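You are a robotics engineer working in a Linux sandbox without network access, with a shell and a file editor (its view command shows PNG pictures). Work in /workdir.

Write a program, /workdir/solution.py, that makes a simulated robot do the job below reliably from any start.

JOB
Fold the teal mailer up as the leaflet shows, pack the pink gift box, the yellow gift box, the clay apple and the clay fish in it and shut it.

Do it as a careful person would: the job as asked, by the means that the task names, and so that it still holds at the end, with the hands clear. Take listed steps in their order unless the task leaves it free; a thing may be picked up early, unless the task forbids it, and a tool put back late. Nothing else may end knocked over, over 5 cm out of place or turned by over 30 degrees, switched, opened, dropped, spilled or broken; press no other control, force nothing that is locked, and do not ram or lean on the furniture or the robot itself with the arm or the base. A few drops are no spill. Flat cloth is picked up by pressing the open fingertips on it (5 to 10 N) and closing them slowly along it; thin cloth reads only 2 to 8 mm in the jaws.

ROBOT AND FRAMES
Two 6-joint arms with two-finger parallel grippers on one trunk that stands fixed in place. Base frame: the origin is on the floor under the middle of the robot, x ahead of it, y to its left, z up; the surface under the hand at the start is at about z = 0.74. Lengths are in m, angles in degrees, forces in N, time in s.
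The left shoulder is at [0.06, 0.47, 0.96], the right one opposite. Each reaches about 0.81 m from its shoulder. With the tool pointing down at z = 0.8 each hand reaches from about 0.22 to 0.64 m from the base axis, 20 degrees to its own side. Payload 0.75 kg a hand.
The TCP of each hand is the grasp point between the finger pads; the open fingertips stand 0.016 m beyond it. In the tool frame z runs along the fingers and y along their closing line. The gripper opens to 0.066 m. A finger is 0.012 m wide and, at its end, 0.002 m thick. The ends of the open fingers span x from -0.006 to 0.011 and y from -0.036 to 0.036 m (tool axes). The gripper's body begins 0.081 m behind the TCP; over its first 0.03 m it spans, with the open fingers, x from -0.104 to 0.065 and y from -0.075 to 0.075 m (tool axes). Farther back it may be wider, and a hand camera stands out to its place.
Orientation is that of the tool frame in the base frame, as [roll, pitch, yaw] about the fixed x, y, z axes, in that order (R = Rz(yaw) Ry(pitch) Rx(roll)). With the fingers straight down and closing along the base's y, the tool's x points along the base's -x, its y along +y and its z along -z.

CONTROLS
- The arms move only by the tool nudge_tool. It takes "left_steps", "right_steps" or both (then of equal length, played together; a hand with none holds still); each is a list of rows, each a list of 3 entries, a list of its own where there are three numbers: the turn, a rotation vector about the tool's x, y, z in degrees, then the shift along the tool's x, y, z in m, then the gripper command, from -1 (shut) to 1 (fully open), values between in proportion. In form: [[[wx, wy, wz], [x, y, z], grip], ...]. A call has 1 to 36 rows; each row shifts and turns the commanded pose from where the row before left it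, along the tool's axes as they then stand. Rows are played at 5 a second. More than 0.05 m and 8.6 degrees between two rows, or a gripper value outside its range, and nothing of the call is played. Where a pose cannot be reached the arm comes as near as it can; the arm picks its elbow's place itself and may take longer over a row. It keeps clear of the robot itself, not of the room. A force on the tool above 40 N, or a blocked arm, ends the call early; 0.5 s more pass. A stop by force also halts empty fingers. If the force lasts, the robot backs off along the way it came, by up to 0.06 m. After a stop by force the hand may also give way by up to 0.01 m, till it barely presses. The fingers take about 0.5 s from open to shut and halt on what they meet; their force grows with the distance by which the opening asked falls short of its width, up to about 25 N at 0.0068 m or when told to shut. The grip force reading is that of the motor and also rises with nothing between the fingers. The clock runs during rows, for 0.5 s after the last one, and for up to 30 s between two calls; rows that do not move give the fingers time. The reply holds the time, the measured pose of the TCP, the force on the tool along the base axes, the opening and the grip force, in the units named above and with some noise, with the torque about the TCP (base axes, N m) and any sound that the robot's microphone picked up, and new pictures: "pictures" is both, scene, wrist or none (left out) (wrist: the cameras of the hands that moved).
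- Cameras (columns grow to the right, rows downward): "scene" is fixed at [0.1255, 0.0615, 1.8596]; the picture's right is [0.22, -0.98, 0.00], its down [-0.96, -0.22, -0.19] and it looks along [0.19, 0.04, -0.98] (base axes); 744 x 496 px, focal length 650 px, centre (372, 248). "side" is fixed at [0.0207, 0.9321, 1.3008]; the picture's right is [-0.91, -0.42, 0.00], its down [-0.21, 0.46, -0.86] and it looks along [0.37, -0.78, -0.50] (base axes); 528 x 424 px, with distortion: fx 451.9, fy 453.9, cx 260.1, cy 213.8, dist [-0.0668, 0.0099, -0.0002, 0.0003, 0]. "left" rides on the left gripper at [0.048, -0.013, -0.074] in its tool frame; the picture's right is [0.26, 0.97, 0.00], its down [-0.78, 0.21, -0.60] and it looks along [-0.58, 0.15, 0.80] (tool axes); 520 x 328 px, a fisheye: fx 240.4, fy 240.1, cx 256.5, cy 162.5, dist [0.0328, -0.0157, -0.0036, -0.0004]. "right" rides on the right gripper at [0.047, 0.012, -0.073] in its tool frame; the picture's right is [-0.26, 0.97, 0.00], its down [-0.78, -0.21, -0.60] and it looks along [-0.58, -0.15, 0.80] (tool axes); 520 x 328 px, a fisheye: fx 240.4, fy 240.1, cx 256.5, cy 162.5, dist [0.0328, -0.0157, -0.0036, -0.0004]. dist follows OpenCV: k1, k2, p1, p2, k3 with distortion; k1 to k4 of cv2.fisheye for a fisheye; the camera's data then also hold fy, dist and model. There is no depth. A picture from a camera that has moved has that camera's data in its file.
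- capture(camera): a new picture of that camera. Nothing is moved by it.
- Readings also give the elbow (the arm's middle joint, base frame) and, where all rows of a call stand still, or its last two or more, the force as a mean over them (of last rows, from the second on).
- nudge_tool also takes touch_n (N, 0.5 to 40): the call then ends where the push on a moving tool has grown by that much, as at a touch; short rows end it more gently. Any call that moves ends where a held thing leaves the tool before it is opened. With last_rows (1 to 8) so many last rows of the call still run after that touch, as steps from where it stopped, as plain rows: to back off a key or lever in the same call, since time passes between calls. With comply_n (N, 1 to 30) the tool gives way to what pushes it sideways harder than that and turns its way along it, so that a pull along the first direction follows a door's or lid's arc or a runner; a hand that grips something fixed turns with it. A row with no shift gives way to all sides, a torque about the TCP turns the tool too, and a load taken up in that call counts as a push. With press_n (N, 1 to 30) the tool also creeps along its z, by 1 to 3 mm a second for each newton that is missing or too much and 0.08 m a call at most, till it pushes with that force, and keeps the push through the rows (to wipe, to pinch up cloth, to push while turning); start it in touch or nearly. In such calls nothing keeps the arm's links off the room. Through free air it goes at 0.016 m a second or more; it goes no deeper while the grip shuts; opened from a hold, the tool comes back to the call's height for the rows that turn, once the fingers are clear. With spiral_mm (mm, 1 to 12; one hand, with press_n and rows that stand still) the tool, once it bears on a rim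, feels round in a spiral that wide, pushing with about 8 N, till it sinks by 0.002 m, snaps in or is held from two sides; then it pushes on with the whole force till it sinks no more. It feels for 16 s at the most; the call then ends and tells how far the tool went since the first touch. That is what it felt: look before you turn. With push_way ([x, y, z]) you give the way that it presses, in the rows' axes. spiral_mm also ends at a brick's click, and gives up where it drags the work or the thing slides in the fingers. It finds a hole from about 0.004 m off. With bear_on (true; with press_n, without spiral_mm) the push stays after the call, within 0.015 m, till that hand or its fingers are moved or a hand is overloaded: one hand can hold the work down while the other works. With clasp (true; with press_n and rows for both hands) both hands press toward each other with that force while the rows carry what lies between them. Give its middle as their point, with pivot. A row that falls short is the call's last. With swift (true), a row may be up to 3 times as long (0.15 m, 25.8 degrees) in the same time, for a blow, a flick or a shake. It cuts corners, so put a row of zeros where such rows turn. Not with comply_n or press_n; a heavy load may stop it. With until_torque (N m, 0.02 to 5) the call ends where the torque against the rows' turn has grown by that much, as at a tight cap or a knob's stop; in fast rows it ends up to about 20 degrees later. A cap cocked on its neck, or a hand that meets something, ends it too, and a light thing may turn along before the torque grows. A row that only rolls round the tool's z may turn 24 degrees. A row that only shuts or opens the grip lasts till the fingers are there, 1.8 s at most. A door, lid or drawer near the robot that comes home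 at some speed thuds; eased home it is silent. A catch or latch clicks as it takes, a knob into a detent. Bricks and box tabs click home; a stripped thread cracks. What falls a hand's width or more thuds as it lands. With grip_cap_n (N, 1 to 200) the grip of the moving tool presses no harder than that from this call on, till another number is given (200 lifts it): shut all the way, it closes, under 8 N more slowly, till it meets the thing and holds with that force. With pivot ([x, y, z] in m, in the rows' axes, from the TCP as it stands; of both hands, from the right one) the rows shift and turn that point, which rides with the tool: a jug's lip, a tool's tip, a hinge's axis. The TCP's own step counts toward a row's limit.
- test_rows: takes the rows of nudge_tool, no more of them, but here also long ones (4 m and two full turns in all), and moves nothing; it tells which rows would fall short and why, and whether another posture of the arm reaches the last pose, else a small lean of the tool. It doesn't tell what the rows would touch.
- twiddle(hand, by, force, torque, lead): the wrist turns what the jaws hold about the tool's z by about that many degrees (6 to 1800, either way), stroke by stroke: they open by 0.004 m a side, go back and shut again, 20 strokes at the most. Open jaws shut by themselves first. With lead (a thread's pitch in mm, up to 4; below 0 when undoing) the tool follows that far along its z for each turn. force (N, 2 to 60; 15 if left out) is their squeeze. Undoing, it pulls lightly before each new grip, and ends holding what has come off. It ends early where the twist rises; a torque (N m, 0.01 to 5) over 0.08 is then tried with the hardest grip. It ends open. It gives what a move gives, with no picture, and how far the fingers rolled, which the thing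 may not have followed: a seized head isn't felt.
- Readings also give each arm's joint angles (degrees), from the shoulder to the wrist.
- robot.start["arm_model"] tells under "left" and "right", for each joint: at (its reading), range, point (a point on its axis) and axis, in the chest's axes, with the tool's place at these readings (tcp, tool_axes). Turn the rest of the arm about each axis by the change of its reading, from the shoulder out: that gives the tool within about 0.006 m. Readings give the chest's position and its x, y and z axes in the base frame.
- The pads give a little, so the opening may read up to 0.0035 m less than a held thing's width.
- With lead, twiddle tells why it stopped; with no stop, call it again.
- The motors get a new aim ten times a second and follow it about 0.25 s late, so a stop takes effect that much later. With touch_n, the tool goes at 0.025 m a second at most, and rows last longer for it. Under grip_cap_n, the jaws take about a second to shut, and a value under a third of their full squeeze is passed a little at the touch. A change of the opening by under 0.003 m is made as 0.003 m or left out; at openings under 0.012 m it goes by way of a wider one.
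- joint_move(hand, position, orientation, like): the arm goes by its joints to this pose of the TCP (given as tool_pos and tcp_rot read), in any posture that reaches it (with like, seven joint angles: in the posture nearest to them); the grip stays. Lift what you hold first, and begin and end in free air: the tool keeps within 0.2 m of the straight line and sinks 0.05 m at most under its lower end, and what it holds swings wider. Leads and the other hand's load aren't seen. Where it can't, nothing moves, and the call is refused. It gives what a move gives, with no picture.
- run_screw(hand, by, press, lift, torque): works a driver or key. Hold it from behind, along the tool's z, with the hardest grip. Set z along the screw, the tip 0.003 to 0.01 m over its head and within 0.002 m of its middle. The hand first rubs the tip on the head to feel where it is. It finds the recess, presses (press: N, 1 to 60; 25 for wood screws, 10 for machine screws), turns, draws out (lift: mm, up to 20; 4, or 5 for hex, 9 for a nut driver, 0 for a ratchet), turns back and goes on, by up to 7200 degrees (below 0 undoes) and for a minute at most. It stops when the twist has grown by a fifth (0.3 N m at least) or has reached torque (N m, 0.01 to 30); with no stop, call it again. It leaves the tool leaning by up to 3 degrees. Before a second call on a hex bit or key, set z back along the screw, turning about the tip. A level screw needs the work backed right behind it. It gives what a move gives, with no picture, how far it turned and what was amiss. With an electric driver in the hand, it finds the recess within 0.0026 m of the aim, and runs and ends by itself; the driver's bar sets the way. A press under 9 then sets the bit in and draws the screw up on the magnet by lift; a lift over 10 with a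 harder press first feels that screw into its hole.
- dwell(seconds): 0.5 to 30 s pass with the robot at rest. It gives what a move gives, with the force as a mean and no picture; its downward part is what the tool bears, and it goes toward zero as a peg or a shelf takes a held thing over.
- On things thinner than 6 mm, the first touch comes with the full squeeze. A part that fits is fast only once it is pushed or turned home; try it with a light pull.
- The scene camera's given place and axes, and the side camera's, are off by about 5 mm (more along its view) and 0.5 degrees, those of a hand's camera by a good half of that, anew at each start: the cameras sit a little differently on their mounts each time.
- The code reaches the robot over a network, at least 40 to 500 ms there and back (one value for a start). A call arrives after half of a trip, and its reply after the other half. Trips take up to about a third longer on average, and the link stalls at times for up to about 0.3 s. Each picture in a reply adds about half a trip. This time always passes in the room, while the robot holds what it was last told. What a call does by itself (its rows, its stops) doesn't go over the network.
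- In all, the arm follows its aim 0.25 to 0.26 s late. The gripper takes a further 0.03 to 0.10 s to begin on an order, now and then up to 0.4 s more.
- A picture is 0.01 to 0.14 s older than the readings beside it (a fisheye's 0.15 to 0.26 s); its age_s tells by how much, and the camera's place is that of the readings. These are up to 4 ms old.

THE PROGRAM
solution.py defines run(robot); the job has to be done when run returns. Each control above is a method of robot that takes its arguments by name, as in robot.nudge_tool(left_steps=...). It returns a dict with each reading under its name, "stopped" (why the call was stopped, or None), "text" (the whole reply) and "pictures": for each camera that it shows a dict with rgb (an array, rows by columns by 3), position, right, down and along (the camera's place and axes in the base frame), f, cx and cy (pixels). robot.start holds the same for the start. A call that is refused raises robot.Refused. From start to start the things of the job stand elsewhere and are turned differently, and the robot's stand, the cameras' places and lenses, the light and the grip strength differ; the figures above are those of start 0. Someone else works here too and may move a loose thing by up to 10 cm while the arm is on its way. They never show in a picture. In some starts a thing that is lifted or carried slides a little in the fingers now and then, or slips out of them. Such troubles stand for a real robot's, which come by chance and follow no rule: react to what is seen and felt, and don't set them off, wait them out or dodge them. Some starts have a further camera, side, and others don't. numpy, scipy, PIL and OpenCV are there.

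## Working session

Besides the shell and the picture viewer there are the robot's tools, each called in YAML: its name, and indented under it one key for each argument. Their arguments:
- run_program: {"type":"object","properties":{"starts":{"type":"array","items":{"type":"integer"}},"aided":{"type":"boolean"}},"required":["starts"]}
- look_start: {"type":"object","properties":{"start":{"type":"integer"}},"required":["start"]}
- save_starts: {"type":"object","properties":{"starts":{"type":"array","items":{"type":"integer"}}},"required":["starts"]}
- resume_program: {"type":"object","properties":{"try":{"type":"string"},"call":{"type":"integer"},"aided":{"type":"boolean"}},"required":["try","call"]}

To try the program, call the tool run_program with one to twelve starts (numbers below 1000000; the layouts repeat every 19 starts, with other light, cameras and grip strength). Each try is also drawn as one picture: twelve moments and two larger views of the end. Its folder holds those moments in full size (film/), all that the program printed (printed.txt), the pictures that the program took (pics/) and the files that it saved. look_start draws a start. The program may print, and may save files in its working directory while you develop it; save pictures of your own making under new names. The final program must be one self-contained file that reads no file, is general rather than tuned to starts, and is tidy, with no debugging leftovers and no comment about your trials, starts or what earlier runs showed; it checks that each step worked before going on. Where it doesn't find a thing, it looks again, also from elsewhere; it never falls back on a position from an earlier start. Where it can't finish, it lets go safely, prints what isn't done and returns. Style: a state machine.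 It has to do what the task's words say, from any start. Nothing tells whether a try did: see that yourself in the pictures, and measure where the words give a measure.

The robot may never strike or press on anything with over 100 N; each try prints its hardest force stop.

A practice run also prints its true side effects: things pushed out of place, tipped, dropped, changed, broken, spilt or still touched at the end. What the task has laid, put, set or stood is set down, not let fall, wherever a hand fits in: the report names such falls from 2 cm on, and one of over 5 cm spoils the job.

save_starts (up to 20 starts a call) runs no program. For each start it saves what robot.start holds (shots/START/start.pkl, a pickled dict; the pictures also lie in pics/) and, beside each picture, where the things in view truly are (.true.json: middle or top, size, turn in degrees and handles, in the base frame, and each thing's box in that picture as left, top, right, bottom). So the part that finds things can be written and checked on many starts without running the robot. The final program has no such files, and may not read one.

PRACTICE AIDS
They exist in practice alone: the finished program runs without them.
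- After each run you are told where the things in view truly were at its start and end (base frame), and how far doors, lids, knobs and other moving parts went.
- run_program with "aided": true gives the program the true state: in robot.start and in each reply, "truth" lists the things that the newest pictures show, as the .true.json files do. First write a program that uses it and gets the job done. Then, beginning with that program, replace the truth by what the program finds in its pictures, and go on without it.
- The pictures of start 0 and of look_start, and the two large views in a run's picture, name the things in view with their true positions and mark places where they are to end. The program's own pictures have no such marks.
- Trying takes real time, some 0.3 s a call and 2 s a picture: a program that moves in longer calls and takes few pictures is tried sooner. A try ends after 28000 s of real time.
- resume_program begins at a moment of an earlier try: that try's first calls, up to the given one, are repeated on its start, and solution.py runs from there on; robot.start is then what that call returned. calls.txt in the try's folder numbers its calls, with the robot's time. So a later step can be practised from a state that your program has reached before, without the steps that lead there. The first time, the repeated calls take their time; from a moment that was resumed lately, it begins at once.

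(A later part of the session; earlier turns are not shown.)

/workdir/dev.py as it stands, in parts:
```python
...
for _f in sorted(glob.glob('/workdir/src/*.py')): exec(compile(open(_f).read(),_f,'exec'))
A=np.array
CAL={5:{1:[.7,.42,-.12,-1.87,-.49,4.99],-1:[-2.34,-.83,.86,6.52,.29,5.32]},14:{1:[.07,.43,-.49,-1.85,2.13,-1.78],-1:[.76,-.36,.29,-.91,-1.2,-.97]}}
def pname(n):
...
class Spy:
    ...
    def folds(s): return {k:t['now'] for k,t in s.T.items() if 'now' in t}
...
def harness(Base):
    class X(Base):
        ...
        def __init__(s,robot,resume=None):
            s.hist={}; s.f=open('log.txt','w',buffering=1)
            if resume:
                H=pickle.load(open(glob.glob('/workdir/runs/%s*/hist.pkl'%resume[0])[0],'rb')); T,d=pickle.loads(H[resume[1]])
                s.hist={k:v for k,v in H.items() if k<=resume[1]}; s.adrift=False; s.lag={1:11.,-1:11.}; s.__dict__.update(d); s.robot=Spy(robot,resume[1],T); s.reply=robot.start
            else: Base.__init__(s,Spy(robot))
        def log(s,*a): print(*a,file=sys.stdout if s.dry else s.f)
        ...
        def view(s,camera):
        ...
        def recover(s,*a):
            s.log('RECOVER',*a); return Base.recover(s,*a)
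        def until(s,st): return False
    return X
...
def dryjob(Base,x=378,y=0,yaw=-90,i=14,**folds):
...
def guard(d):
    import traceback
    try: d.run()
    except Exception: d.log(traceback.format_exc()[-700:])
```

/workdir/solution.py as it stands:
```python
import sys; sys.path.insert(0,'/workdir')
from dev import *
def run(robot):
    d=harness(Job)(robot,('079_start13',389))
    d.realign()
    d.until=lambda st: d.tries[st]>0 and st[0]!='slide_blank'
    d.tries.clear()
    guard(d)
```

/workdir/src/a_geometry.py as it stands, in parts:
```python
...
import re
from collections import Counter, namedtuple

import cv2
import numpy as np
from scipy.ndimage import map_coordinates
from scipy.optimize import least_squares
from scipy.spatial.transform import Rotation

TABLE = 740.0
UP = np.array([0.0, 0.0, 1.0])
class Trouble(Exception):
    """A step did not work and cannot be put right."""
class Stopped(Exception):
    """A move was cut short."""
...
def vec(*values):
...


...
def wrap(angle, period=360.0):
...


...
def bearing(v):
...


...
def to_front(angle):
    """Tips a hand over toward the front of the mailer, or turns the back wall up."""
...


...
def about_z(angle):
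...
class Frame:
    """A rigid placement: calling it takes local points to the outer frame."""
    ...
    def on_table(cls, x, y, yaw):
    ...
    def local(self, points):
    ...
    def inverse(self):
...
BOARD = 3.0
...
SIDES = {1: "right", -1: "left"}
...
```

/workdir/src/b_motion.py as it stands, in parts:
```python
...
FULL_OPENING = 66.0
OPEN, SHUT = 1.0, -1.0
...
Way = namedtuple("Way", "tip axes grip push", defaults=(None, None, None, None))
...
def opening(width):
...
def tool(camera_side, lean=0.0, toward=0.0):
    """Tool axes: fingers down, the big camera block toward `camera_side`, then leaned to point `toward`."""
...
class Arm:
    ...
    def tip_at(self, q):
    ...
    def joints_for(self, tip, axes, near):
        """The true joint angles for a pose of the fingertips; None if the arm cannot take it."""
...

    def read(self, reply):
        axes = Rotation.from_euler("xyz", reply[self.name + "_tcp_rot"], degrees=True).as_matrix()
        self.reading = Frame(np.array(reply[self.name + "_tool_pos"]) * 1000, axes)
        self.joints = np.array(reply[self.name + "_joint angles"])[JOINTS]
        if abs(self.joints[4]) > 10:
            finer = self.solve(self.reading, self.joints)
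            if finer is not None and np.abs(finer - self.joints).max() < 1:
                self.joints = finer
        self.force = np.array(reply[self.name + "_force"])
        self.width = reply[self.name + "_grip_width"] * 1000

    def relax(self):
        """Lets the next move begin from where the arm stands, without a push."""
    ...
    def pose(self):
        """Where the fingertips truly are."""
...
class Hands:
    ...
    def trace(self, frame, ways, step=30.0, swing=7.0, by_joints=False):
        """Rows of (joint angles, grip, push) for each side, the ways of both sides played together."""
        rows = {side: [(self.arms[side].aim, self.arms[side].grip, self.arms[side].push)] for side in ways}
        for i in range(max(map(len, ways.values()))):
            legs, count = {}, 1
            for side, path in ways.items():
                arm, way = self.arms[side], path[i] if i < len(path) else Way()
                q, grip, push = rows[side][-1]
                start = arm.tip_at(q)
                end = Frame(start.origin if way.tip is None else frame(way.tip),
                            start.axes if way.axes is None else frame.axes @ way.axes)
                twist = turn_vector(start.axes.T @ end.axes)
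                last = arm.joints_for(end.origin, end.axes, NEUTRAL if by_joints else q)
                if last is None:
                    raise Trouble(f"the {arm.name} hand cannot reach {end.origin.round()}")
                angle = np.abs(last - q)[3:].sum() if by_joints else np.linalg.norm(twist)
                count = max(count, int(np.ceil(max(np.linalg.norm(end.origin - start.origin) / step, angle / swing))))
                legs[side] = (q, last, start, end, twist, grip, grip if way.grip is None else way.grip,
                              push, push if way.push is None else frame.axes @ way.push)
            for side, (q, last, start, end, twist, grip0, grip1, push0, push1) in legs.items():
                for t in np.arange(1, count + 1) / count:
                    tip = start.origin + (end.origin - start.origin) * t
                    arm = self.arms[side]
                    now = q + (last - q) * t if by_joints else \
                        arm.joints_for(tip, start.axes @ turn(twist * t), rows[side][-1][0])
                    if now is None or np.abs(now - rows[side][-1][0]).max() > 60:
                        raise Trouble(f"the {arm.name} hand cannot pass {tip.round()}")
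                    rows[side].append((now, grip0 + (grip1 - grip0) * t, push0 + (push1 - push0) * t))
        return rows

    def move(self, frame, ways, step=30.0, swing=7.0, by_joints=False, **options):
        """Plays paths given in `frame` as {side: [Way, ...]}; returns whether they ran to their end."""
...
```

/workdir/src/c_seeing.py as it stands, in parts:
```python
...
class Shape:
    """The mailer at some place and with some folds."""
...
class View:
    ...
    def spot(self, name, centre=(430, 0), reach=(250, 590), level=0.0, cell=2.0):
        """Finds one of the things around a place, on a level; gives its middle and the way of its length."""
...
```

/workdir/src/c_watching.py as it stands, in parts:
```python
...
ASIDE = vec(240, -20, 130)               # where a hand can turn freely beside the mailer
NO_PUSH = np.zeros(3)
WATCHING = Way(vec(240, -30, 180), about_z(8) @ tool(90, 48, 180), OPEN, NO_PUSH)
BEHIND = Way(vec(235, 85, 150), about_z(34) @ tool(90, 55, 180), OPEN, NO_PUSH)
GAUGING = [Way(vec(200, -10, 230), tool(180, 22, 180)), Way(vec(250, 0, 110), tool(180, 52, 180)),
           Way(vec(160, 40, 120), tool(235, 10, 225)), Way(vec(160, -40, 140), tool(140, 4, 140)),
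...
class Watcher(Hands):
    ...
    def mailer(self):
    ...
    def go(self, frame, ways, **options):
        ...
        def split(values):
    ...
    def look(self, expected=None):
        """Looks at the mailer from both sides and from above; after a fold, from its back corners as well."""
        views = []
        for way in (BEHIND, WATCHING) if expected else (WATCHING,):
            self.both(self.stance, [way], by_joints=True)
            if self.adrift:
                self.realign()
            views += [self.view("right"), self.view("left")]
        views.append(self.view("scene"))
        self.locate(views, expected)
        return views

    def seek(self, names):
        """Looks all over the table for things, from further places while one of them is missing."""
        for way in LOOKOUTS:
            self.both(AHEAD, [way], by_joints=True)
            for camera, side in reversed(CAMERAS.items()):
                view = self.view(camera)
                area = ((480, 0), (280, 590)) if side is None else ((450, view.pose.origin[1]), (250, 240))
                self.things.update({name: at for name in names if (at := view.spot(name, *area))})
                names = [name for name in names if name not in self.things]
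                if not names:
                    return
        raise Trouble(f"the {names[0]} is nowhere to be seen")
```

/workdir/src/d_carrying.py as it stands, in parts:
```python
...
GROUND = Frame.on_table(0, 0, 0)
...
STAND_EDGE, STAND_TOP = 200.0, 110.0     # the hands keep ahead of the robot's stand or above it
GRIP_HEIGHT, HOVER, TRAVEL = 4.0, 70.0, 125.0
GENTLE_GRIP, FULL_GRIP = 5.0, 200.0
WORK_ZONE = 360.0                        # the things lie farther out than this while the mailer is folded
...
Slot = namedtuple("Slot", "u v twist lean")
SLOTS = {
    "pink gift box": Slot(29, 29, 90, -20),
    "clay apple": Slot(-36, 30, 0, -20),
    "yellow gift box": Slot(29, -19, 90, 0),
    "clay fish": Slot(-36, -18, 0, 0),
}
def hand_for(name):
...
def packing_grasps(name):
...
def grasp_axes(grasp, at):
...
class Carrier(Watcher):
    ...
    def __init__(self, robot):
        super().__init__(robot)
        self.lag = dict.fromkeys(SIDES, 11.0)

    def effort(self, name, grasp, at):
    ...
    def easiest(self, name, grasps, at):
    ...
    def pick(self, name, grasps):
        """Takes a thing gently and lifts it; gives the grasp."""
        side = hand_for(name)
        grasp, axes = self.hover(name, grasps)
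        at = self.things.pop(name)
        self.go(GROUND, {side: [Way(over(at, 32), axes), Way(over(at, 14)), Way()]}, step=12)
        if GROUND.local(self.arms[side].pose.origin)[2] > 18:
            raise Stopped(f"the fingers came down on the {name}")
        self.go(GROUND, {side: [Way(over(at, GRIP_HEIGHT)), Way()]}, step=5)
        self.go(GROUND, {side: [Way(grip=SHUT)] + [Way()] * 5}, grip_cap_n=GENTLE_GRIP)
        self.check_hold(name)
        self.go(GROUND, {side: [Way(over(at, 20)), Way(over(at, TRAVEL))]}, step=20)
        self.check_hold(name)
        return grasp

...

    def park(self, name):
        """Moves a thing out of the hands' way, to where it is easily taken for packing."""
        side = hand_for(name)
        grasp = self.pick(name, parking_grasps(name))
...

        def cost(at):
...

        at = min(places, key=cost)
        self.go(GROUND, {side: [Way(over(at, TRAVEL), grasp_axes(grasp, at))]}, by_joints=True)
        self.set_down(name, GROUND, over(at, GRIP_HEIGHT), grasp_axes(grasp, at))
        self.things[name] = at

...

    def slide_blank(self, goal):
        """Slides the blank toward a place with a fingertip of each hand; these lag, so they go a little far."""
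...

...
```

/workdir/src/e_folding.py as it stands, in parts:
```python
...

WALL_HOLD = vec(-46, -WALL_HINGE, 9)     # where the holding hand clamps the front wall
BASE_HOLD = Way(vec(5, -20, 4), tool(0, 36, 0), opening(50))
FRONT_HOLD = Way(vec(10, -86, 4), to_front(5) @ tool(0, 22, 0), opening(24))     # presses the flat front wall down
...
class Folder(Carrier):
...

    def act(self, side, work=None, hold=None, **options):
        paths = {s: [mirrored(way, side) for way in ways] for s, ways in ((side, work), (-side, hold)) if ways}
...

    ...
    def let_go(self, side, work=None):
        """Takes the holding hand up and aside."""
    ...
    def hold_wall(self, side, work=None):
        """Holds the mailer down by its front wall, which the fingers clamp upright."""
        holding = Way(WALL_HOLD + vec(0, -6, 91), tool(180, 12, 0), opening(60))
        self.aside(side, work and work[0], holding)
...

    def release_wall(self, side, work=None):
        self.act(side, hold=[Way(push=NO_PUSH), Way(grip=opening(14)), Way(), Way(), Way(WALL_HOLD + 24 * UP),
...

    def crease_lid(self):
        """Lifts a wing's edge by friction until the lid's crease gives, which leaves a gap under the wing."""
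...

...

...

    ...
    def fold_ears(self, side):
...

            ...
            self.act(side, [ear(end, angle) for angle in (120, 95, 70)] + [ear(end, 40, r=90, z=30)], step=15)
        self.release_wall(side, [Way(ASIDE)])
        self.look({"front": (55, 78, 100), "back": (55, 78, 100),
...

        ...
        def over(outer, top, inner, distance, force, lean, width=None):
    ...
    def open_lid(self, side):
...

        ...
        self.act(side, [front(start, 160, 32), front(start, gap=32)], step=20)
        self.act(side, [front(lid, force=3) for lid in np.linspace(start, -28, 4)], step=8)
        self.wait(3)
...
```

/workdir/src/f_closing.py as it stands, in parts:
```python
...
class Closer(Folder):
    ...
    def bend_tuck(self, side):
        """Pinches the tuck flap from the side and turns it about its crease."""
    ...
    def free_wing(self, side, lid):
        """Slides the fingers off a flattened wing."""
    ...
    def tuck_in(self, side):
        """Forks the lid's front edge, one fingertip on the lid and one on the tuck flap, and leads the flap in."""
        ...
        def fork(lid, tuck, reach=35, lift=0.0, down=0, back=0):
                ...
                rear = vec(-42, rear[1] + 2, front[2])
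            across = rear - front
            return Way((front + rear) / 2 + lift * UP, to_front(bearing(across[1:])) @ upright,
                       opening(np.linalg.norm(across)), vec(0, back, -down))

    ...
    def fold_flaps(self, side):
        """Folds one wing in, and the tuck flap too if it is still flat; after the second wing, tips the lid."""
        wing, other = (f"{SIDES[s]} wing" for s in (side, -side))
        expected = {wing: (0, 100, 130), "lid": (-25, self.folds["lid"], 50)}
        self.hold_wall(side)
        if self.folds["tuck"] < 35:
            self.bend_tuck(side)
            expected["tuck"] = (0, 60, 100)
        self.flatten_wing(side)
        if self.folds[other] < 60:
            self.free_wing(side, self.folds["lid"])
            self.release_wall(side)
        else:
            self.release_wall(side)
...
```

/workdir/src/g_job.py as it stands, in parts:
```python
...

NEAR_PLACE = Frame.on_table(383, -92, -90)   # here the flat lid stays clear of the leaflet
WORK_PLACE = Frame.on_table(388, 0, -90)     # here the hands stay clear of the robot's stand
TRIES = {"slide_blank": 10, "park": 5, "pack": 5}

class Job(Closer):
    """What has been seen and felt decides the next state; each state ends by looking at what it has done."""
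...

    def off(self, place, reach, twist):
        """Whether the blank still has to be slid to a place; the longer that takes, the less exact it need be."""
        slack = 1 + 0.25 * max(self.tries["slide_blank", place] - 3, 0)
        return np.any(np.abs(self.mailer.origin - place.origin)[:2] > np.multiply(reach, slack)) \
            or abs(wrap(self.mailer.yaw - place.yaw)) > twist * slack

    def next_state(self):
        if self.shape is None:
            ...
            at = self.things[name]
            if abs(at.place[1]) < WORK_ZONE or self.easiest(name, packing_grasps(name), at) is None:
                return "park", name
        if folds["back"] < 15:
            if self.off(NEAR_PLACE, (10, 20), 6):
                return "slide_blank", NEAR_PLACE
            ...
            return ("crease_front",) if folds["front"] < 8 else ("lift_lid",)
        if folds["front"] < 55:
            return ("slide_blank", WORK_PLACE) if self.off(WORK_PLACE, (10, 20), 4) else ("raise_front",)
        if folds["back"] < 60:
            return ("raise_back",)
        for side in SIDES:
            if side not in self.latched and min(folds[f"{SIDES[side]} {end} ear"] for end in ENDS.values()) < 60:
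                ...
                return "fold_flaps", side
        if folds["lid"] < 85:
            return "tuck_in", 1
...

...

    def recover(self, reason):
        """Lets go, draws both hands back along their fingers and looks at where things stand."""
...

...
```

```bash
cd /workdir && python3 - <<'EOF'
def edit(p,*pairs):
    s=open(p).read()
    for a,b in pairs:
        assert s.count(a)==1,(p,a,s.count(a))
        s=s.replace(a,b)
    open(p,'w').write(s)
open('edit.py','w').write('''def edit(p,*pairs):
    p='/workdir/src/'+p; s=open(p).read()
    for a,b in pairs:
        assert s.count(a)==1,(p,a,s.count(a))
        s=s.replace(a,b)
    open(p,'w').write(s)
def swap(p,start,end,new):
    p='/workdir/src/'+p; s=open(p).read(); a=s.index(start); b=s.index(end,a) if end else len(s)
    open(p,'w').write(s[:a]+new+s[b:])
''')
from edit import *
edit('b_motion.py',
('raise Trouble(f"the {arm.name} hand cannot reach','raise Stopped(f"the {arm.name} hand cannot reach'),
('raise Trouble(f"the {arm.name} hand cannot pass','raise Stopped(f"the {arm.name} hand cannot pass'),
('''                    now = q + (last - q) * t if by_joints else \\
''','''                    now = arm.at_height(q + (last - q) * t, tip[2]) if by_joints else \\
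'''),
('''    def read(self, reply):
''','''    def at_height(self, q, height):
        """These joint angles, changed so that the fingertips have a height, if a small change does that."""
        tips = self.tip_at(q)
        level = self.joints_for(vec(*tips.origin[:2], height), tips.axes, q)
        return level if level is not None and np.abs(level - q).max() < 20 else q

    def read(self, reply):
'''))
edit('c_watching.py',
('''GAUGING = [''','''ABOVE = Way(vec(230, -30, 225), about_z(15) @ tool(90, 70, 180), OPEN, NO_PUSH)
GAUGING = ['''),
('''        """Looks at the mailer from both sides and from above; after a fold, from its back corners as well."""
        views = []
        for way in (BEHIND, WATCHING) if expected else (WATCHING,):
''','''        """Looks at the mailer from both sides and from the top; after a fold, from further places that show it."""
        views = []
        for way in [ABOVE] * ("tuck" in (expected or ())) + [BEHIND] * bool(expected) + [WATCHING]:
'''))
edit('d_carrying.py',
('GRIP_HEIGHT, HOVER, TRAVEL = 4.0, 70.0, 125.0','GRIP_HEIGHT, CARRY, HOVER, OVER_WALL, TRAVEL = 4.0, 42.0, 70.0, 88.0, 125.0     # heights of the fingertips'),
('Slot(29, 29, 90, -20)','Slot(25, 28, 90, -20)'),('Slot(-36, 30, 0, -20)','Slot(-34, 29, 0, -20)'),
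('Slot(29, -19, 90, 0)','Slot(25, -19, 90, 0)'),('Slot(-36, -18, 0, 0)','Slot(-34, -18, 0, 0)'),
('        self.lag = dict.fromkeys(SIDES, 11.0)\n','        self.lag, self.held = dict.fromkeys(SIDES, 11.0), None\n'))
swap('d_carrying.py','''        self.check_hold(name)
        self.go(GROUND, {side: [Way(over(at, 20))''','    def park(','''        self.held = name
        self.check_hold()
        self.go(GROUND, {side: [Way(over(at, CARRY)), Way()]}, step=12)
        self.check_hold()
        return grasp

    def check_hold(self):
        name, thing = self.held, THINGS[self.held]
        if not thing.width - 14 < self.arms[hand_for(name)].width < thing.length + 7:
            self.held = None
            raise Stopped(f"the {name} is not in the fingers")

    def set_down(self, frame, tip):
        """Lowers the held thing until it stands, lets go and rises again."""
        side = hand_for(self.held)
        self.go(frame, {side: [Way(tip + 12 * UP)]}, step=15)
        self.check_hold()
        self.go(frame, {side: [Way(tip, push=-1.5 * UP), Way(), Way()]}, step=4)
        self.held = None
        self.arms[side].grip = opening(min(self.arms[side].width + 11, FULL_OPENING))
        self.go(frame, {side: [Way()] * 4}, grip_cap_n=FULL_GRIP)
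        self.go(frame, {side: [Way(tip + 25 * UP, push=NO_PUSH), Way(vec(*tip[:2], TRAVEL))]}, step=20)

''')
swap('d_carrying.py','        self.go(GROUND, {side: [Way(over(at, TRAVEL), grasp_axes(grasp, at))]}, by_joints=True)\n        self.set_down','    def slide_blank','''        self.go(GROUND, {side: [Way(over(at, CARRY), grasp_axes(grasp, at))]}, step=20, by_joints=True)
        self.set_down(GROUND, over(at, GRIP_HEIGHT))
        self.found(name, self.view(SIDES[side]).spot(name, at.place[:2], (140, 140), cell=1.0))

    def pack(self, name):
        """Sets a thing on its place in the mailer."""
        side, slot = hand_for(name), SLOTS[name]
        beside = vec(side * 190, slot.v - 10, 0)
        self.pick(name, packing_grasps(name))
        self.go(self.mailer, {side: [Way(beside + CARRY * UP, tool(270, slot.lean, 270))]}, step=20, by_joints=True)
        self.check_hold()
        self.go(self.mailer, {side: [Way(vec(side * 150, beside[1], OVER_WALL)), Way(vec(slot.u, slot.v, OVER_WALL)),
                                     Way()]}, step=15)
        self.set_down(self.mailer, vec(slot.u, slot.v, BOARD + GRIP_HEIGHT))
        self.found(name, self.view(SIDES[side]).spot(name, self.mailer.origin[:2], (100, 110), BOARD, cell=1.0))
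        self.go(self.mailer, {side: [Way(vec(side * ASIDE[0], beside[1], TRAVEL))]})
        self.look()

''')
edit('c_watching.py',
('''    def seek(self, names):''','''    def found(self, name, at):
        """Notes where a thing was seen, if it was: on the table, or within the walls of the finished mailer."""
        if at and len(self.latched) == 2 and np.all(np.abs(self.mailer.local(at.place)[:2]) < (75, 48)):
            self.packed.add(name)
        elif at:
            self.things[name] = at
        return bool(at)

    def seek(self, names):'''),
('''                self.things.update({name: at for name in names if (at := view.spot(name, *area))})
                names = [name for name in names if name not in self.things]
''','''                names = [name for name in names if not self.found(name, view.spot(name, *area))]
'''))
swap('f_closing.py','        wing, other = ','        self.flatten_wing','''        wing, other = (f"{SIDES[s]} wing" for s in (side, -side))
        expected = {wing: (0, 100, 130), "lid": (-25, self.folds["lid"], 50), "tuck": (0, 60, 100)}
        self.hold_wall(side)
        if self.folds["tuck"] < 35:
            self.bend_tuck(side)
''')
edit('e_folding.py',('np.linspace(start, -28, 4)','np.linspace(start, -30, 4)'))
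edit('g_job.py',('''            if abs(at.place[1]) < WORK_ZONE or self.easiest(name, packing_grasps(name), at) is None:
''','''            in_the_way = len(self.latched) < 2 and abs(at.place[1]) < WORK_ZONE
            if in_the_way or self.easiest(name, packing_grasps(name), at) is None:
'''))
swap('g_job.py','    def recover(',None,'''    def withdraw(self):
        """Sets down what is still held, lets go, and draws both hands back along their fingers."""
        for arm in self.arms.values():
            arm.relax()
        if self.held and self.arms[side := hand_for(self.held)].width > THINGS[self.held].width - 14:
            below = vec(*self.arms[side].pose.origin[:2], GRIP_HEIGHT)
            with suppress(Stopped):
                self.move(GROUND, {side: [Way(below)]}, step=5, touch_n=10)
        self.held = None
        for arm in self.arms.values():
            arm.grip = max(arm.grip, opening(min(arm.width + 14, FULL_OPENING)))
        self.move(GROUND, {side: [Way()] * 4 for side in SIDES}, grip_cap_n=FULL_GRIP)
        for side, arm in self.arms.items():
            at = GROUND.inverse() @ arm.pose
            back = at.origin - at.axes[:, 2] * 70
            for tip in (back, vec(*back[:2], max(back[2], TRAVEL))) if at.origin[2] < 2 * TRAVEL else ():
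                with suppress(Stopped):
                    self.move(GROUND, {side: [Way(tip)]}, step=15)

    def recover(self):
        self.withdraw()
        if self.shape is not None:
            self.look()

    def undone(self):
        """The parts of the job that are left."""
        shut = self.shape is not None and self.folds["lid"] >= SHUT_LID
        return ["folding the mailer up"] * (len(self.latched) < 2) \\
            + [f"packing the {name}" for name in SLOTS if name not in self.packed] + ["shutting it"] * (not shut)

    def run(self):
        state = self.next_state()
        while state:
            self.tries[state] += 1
            if self.tries[state] > TRIES.get(state[0], 3):
                raise Trouble(f"{state[0]} did not work")
            try:
                getattr(self, state[0])(*state[1:])
                state = self.next_state()
            except (Stopped, self.robot.Refused) as reason:
                print(f"{state[0]} was interrupted: {reason}")
                state = ("recover",)


def run(robot):
    job = Job(robot)
    try:
        job.run()
        print("The mailer is folded, packed and shut.")
    except Trouble as reason:
        with suppress(robot.Refused):
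            job.withdraw()
        print(f"Gave up, as {reason}. Not done: {', '.join(job.undone())}.")
''')
edit('g_job.py',('"pack": 5}','"pack": 5, "find_things": 10, "recover": 12}\nSHUT_LID = 85.0'),('folds["lid"] < 85:','folds["lid"] < SHUT_LID:'))
edit('a_geometry.py',('from collections import Counter, namedtuple\n','from collections import Counter, namedtuple\nfrom contextlib import suppress\n'),
('from scipy.ndimage import map_coordinates\nfrom scipy.optimize import least_squares\n',''))
s=open('dev.py').read()
s=s.replace("A=np.array\n","from scipy.optimize import least_squares\nA=np.array\n",1)
s=s.replace("s.adrift=False; s.lag=","s.adrift=False; s.held=None; s.lag=")
s=s.replace("""            s.log('RECOVER',*a); return Base.recover(s,*a)
""","""            s.log('RECOVER'); return Base.recover(s,*a)
        def found(s,name,at):
            t=s.robot.T.get(name); s.log(s.robot.n,'FOUND',name,at and (at.place[:2].round().tolist(),round(at.heading)),t and (np.round(A(t['centre'])*1e3).tolist(),round(t['yaw'])),*(['uv',s.mailer.local(at.place)[:2].round().tolist()] if at and len(s.latched)==2 else [])); return Base.found(s,name,at)
""")
s=s.replace("""    import traceback
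""","""    import traceback,builtins
    globals()['print']=lambda *a,**k: builtins.print(*a,**k) if k else d.log('PRINT',*a)
""")
open('dev.py','w').write(s)
EOF
sed -i 's/|RECOVER|/|RECOVER|PRINT|FOUND|/' st
grep -n "map_coordinates\|least_squares" src/*; cat > t8.py <<'EOF'
from dev import *
import sys
x,y,yaw=map(float,sys.argv[1:4]); quiet=len(sys.argv)>4
d=dryjob(Job,x,y,yaw,back=30,lid=10)
if quiet: sys.modules['dev'].sweep=lambda *a:''; sys.modules['dev'].print=lambda *a,**k:None
d.look()
st=d.seat_tabs; d.seat_tabs=lambda s:(st(s),2)[1]
d.check_hold=lambda:None; d.found=lambda *a:None
def pack(n):
    d.pick=lambda *a:setattr(d,'held',n); d.view=lambda c:type('V',(),{'spot':lambda *a,**k:None})(); d.arms[hand_for(n)].width=THINGS[n].length; d.arms[hand_for(n)].grip=opening(THINGS[n].length); d.pack(n)
bad=[]
for f,*a in [(d.raise_front,),(d.raise_back,),(d.fold_ears,1),(d.fold_ears,-1),(d.bend_side,-1),(d.fold_side,-1),(d.open_lid,-1),(d.bend_side,1),(d.fold_side,1),*[(pack,n) for n in SLOTS],(d.fold_flaps,1),(d.fold_flaps,-1),(d.tuck_in,1)]:
    try: f(*a)
    except Stopped as e:
        import traceback; bad.append('%s%s:%s'%(f.__name__,a,[t.name+str(t.lineno) for t in traceback.extract_tb(e.__traceback__) if t.name not in('go','act','move','trace','squeeze')][-1])); d.look()
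print(x,y,yaw,bad)
EOF
for a in "400 0 -90" "415 0 -90" "430 0 -90" "445 0 -90" "405 30 -90" "405 -30 -90" "405 0 -78" "405 0 -102" "370 0 -90"; do python3 t8.py $a q 2>&1 | tail -1; done
```

```text
400.0 0.0 -90.0 []
415.0 0.0 -90.0 ['tuck_in[1]:tuck_in100']
430.0 0.0 -90.0 ['tuck_in[1]:tuck_in100']
445.0 0.0 -90.0 ['raise_back[]:hold_down80', 'tuck_in[1]:tuck_in100']
405.0 30.0 -90.0 ['tuck_in[1]:tuck_in100']
405.0 -30.0 -90.0 []
405.0 0.0 -78.0 ['raise_back[]:hold_down80', 'fold_ears[1]:hold_wall96', 'fold_ears[-1]:fold_ears197', 'fold_side[1]:aside73', 'tuck_in[1]:tuck_in100']
405.0 0.0 -102.0 ['fold_ears[1]:fold_ears197', 'fold_ears[-1]:hold_wall96', 'fold_side[-1]:aside73', 'tuck_in[1]:tuck_in103']
370.0 0.0 -90.0 []
```

```bash
cd /workdir && python3 - <<'EOF'
from edit import *
swap('e_folding.py','    def release_wall(','    def crease_lid','''    def release_wall(self, side):
        self.act(side, hold=[Way(push=NO_PUSH), Way(grip=opening(14)), Way(), Way(), Way(WALL_HOLD + 24 * UP),
                             Way(grip=opening(40))])
        self.let_go(side)

    def leave_wall(self, side):
        """Takes the working hand aside, and slides the mailer back to the working place before letting it go."""
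        self.act(side, [Way(ASIDE)], [Way(push=NO_PUSH)])
        if self.off(WORK_PLACE, 6, 2):
            self.shape = Shape(WORK_PLACE, self.folds)
            self.act(side, hold=[Way(WALL_HOLD + UP, WALL_HOLD_AXES), Way(), Way()], step=4, swing=2)
        self.release_wall(side)

    def fetch_back(self, side):
        """Brings a mailer with upright walls back to the working place."""
        self.hold_wall(side)
        self.leave_wall(side)
        self.look()

''')
s=open('src/e_folding.py').read()
s=s.replace("self.release_wall(side, [Way(ASIDE)])","self.leave_wall(side)")
s=s.replace("tool(180, 12, 0), opening(60))","WALL_HOLD_AXES, opening(60))")
s=s.replace("BASE_HOLD = Way","WALL_HOLD_AXES = tool(180, 12, 0)\nBASE_HOLD = Way",1)
s=s.replace('''WALL_HOLD = vec(-46''','''NEAR_PLACE = Frame.on_table(383, -92, -90)   # here the flat lid stays clear of the leaflet
WORK_PLACE = Frame.on_table(390, 0, -90)     # here the hands stay clear of the robot's stand
WALL_HOLD = vec(-46''',1)
s=s.replace('''    def act(self, side''','''    def off(self, place, reach, twist):
        """Whether the mailer is farther from a place than this, or more turned."""
        return np.any(np.abs(self.mailer.origin - place.origin)[:2] > reach) \\
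            or abs(wrap(self.mailer.yaw - place.yaw)) > twist

    def act(self, side''',1)
open('src/e_folding.py','w').write(s)
edit('f_closing.py',('''            self.free_wing(side, self.folds["lid"])
            self.release_wall(side)
''','''            self.free_wing(side, self.folds["lid"])
            self.leave_wall(side)
'''))
swap('g_job.py','NEAR_PLACE =','TRIES','')
swap('g_job.py','    def off(','    def next_state','''    def to_slide(self, place, twist):
        """Whether the blank still has to be slid to a place; the longer that takes, the less exact it need be."""
        slack = 1 + 0.25 * max(self.tries["slide_blank", place] - 3, 0)
        return self.off(place, vec(10, 20) * slack, twist * slack)

''')
edit('g_job.py',('self.off(NEAR_PLACE, (10, 20), 6)','self.to_slide(NEAR_PLACE, 6)'),
('''        if folds["front"] < 55:
            return ("slide_blank", WORK_PLACE) if self.off(WORK_PLACE, (10, 20), 4) else ("raise_front",)
''','''        if folds["front"] < 55:
            return ("slide_blank", WORK_PLACE) if self.to_slide(WORK_PLACE, 4) else ("raise_front",)
        if folds["lid"] < 60 and self.off(WORK_PLACE, (22, 40), 12):
            return "fetch_back", 1 if self.mailer.origin[1] > 0 else -1
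'''))
EOF
grep -n "def fetch_back" -B3 -A3 src/e_folding.py | head -5; cat > t18.py <<'EOF'
from dev import *
x,y,yaw=map(float,sys.argv[1:4])
F={f'{s} {p}':90 for s in('left','right') for p in('outer','top','inner','front ear','back ear')}
d=dryjob(Job,x,y,yaw,front=90,back=88,lid=23,tuck=60,**F,**{'left wing':104,'right wing':104}); d.look()
d.tuck_in(1)
EOF
python3 t18.py 400 -8 -88 2>&1 | cut -c1-220
```

```text
119-            self.act(side, hold=[Way(WALL_HOLD + UP, WALL_HOLD_AXES), Way(), Way()], step=4, swing=2)
120-        self.release_wall(side)
121-
122:    def fetch_back(self, side):
123-        """Brings a mailer with upright walls back to the working place."""
<module>:4  [27] [11, 7, 121, 56, 63, -29] [13, 7, 121, 57, 62, -28]
tuck_in:99  [15] [26, 11, 112, 19, 52, -77] [11, 21, 116, 61, 67, -15]
tuck_in:100  [17] [52, 49, 37, 10, 81, -40] [13, 43, 82, 57, 72, -3]
tuck_in:102 R.fin-1/T:-11@19 R.fin+1/T:-4@7 R.fin-1/L:-2@5 R.fish/T:2@19 [20] [55, 43, 60, 11, 64, -40]
tuck_in:103 R.fin-1/T:-11@0 L.fin+1/lbe:-2@17 R.fish/T:2@0 [18] [28, 54, 73, 65, 60, 2]
tuck_in:104 R.fin-1/T:-12@8 R.fish/T:-8@8 L.fin+1/lbe:-2@8 R.root-1/T:1@8 [9] [61, 38, 76, -15, 42, -25] [28, 54, 73, 65, 60, 2]
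tuck_in:106 R.fin-1/T:-12@0 R.fish/T:-8@1 R.root-1/T:-8@5 L.fin+1/lbe:-2@0 [9] [66, 38, 85, -41, 33, -1]
tuck_in:107 L.fin+1/lbe:-2@1 R.fin-1/T:-1@0 R.root-1/T:2@0 [5] [68, 38, 88, -53, 33, 11] [28, 54, 73, 65, 60, 2]
tuck_in:108 R.root-1/T:-8@6 L.fin+1/lbe:-2@7 R.rail/T:0@7 [8] [63, 38, 79, -7, 42, -27] [28, 54, 73, 65, 60, 2]
tuck_in:109 R.root-1/T:-8@0 R.rail2/T:-8@5 R.rail/T:-6@2 L.fin+1/lbe:-2@0 R.body/T:-2@5 [6] [57, 44, 69, 11, 53, -40]
tuck_in:110 R.rail2/T:-8@2 R.rail/T:-4@0 L.fin+1/lbe:-2@0 R.body/T:-2@8 R.root-1/T:7@1 [13] [57, 44, 69, 11, 53, -40] [11, 21, 116, 61, 67, -15]
tuck_in:112 R.fin-1/T:-12@5 R.root-1/T:-10@2 R.rail2/T:-8@1 R.rail/T:-4@1 R.fish/T:-3@3 R.body/T:-2@1 [13] [26, 11, 112, 19, 52, -77]
tuck_in:113  [18] [6, 14, 117, 69, 83, -41] [8, 14, 117, 70, 82, -41]
tuck_in:113  [7] [9, 43, 71, 48, 94, -34] [10, 44, 70, 49, 94, -33]
tuck_in:113  [8] [11, 7, 121, 56, 63, -29] [13, 7, 121, 57, 62, -28]
```

```bash
cd /workdir && python3 - <<'EOF'
from edit import *
edit('f_closing.py',('''            across = rear - front
            return Way((front + rear) / 2 + lift * UP, to_front(bearing(across[1:])) @ upright,
''','''            across, leaning = rear - front, tool(180, np.interp(lid, (25, 54), (25, 16)), 180)
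            return Way((front + rear) / 2 + lift * UP, to_front(bearing(across[1:])) @ leaning,
'''))
EOF
for a in "400 0 -90" "412 15 -90" "412 -25 -84" "405 10 -97" "375 0 -90"; do python3 t8.py $a q 2>&1 | tail -1; done; python3 t8.py 386 0 -90 | grep -vE "^[a-z_<>]+:[0-9]+  \[" | sed -E 's/ [RL]\.fin[-+]1\/[A-Za-z]+:-?[0-9]+@[0-9]+//g; s/ \[[-0-9, ]+\]//g' | awk 'NF>1' | cut -c1-150 | grep -E "stand|hand|joint|table|pack|set_down|leave|card"
```

```text
400.0 0.0 -90.0 []
412.0 15.0 -90.0 []
412.0 -25.0 -84.0 []
405.0 10.0 -97.0 []
375.0 0.0 -90.0 []
raise_fron:187 CMD.rail/hand:6@3
fold_ears:219 CMD+1.fish/stand:5@7
fold_ears:219 CMD-1.fish/stand:5@7
roll_side:288 L.root-1/li:-11@5 L.rail/li:-6@8 L.rail2/li:-2@9 CMD.fish/hand:3@10 R.fish/hand:3@9 L.fish/li:4@7 L.body/li:4@8
seat_tabs:294 L.root-1/li:-8@0 L.rail/li:-6@0 L.rail2/li:-2@3 L.body/li:1@4 L.fish/li:1@4 CMD.fish/hand:3@0 R.fish/hand:3@0
seat_tabs:294 L.root-1/li:-6@0 L.rail/li:-6@0 L.rail2/li:-2@0 L.fish/li:-1@3 L.body/li:-1@3 R.fish/hand:6@0 CMD.fish/hand:6@0
roll_side:288 R.root+1/ri:-11@5 R.rail/ri:-6@8 R.rail2/ri:-2@9 CMD.rail/hand:1@10 CMD.rail2/hand:2@10 R.fish/ri:4@7 R.body/ri:4@8 R.rail/hand:4@10 R.r
seat_tabs:294 R.root+1/ri:-8@0 R.rail/ri:-6@3 R.rail2/ri:-2@3 R.body/ri:1@4 R.fish/ri:1@4 CMD.rail/hand:1@0 CMD.rail2/hand:2@0 R.rail/hand:4@0 R.rail2
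seat_tabs:294 R.root+1/ri:-6@0 R.rail/ri:-6@3 R.rail2/ri:-2@0 R.fish/ri:-1@3 R.body/ri:-1@3 CMD.rail/hand:4@0 CMD.rail2/hand:4@0
seat_tabs:294 R.rail/ri:-6@4 R.root+1/ri:-5@0 R.fish/ri:-3@1 R.rail2/ri:-1@0 R.body/ri:-1@0 CMD.rail/hand:6@0 CMD.rail2/hand:6@0
```

```bash
cd /workdir && cat > full.py <<'EOF'
import sys; sys.path.insert(0,'/workdir')
from dev import *
def run(robot):
    d=harness(Job)(robot); guard(d)
EOF
cp full.py solution.py; cat > mk <<'EOF'
#!/bin/bash
# builds the single-file solution.py from src
cd /workdir; python3 - <<'P'
import glob,re
s='\n\n\n'.join(open(f).read().strip('\n') for f in sorted(glob.glob('src/*.py')))+'\n'
open('solution.py','w').write(s); compile(s,'solution.py','exec'); print(len(s.split('\n')),'lines')
P
EOF
chmod +x mk; cat > sm <<'EOF'
#!/bin/bash
# sm run: one short summary per start (states with times, troubles, last look)
for r in $(ls -d /workdir/runs/${1}*); do echo "# $(basename $r)"; grep -aE "=====|PRINT|Trouble|Error" $r/log.txt | sed -E "s/<[^>]*>//; s/[(),']//g; s/ ===== /:/; s/ t=[0-9]+//; s/ gift box//; s/clay //; s/slide_blank */slide/; s/; the commanded.*//; s/the readings are from after the stop//" | cut -c1-150 | tr '\n' ' ' | sed -E 's/ +/ /g'; echo; grep -aE "LOOK|TRUE" $r/log.txt | tail -2 | sed -E 's/ [lr][bf]e=(89|90)//g; s/ [lr][iot]=(88|89|90|91)//g; s/ +/ /g' | cut -c1-150; done
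EOF
chmod +x sm
./bk
```

```text
next run 81
```

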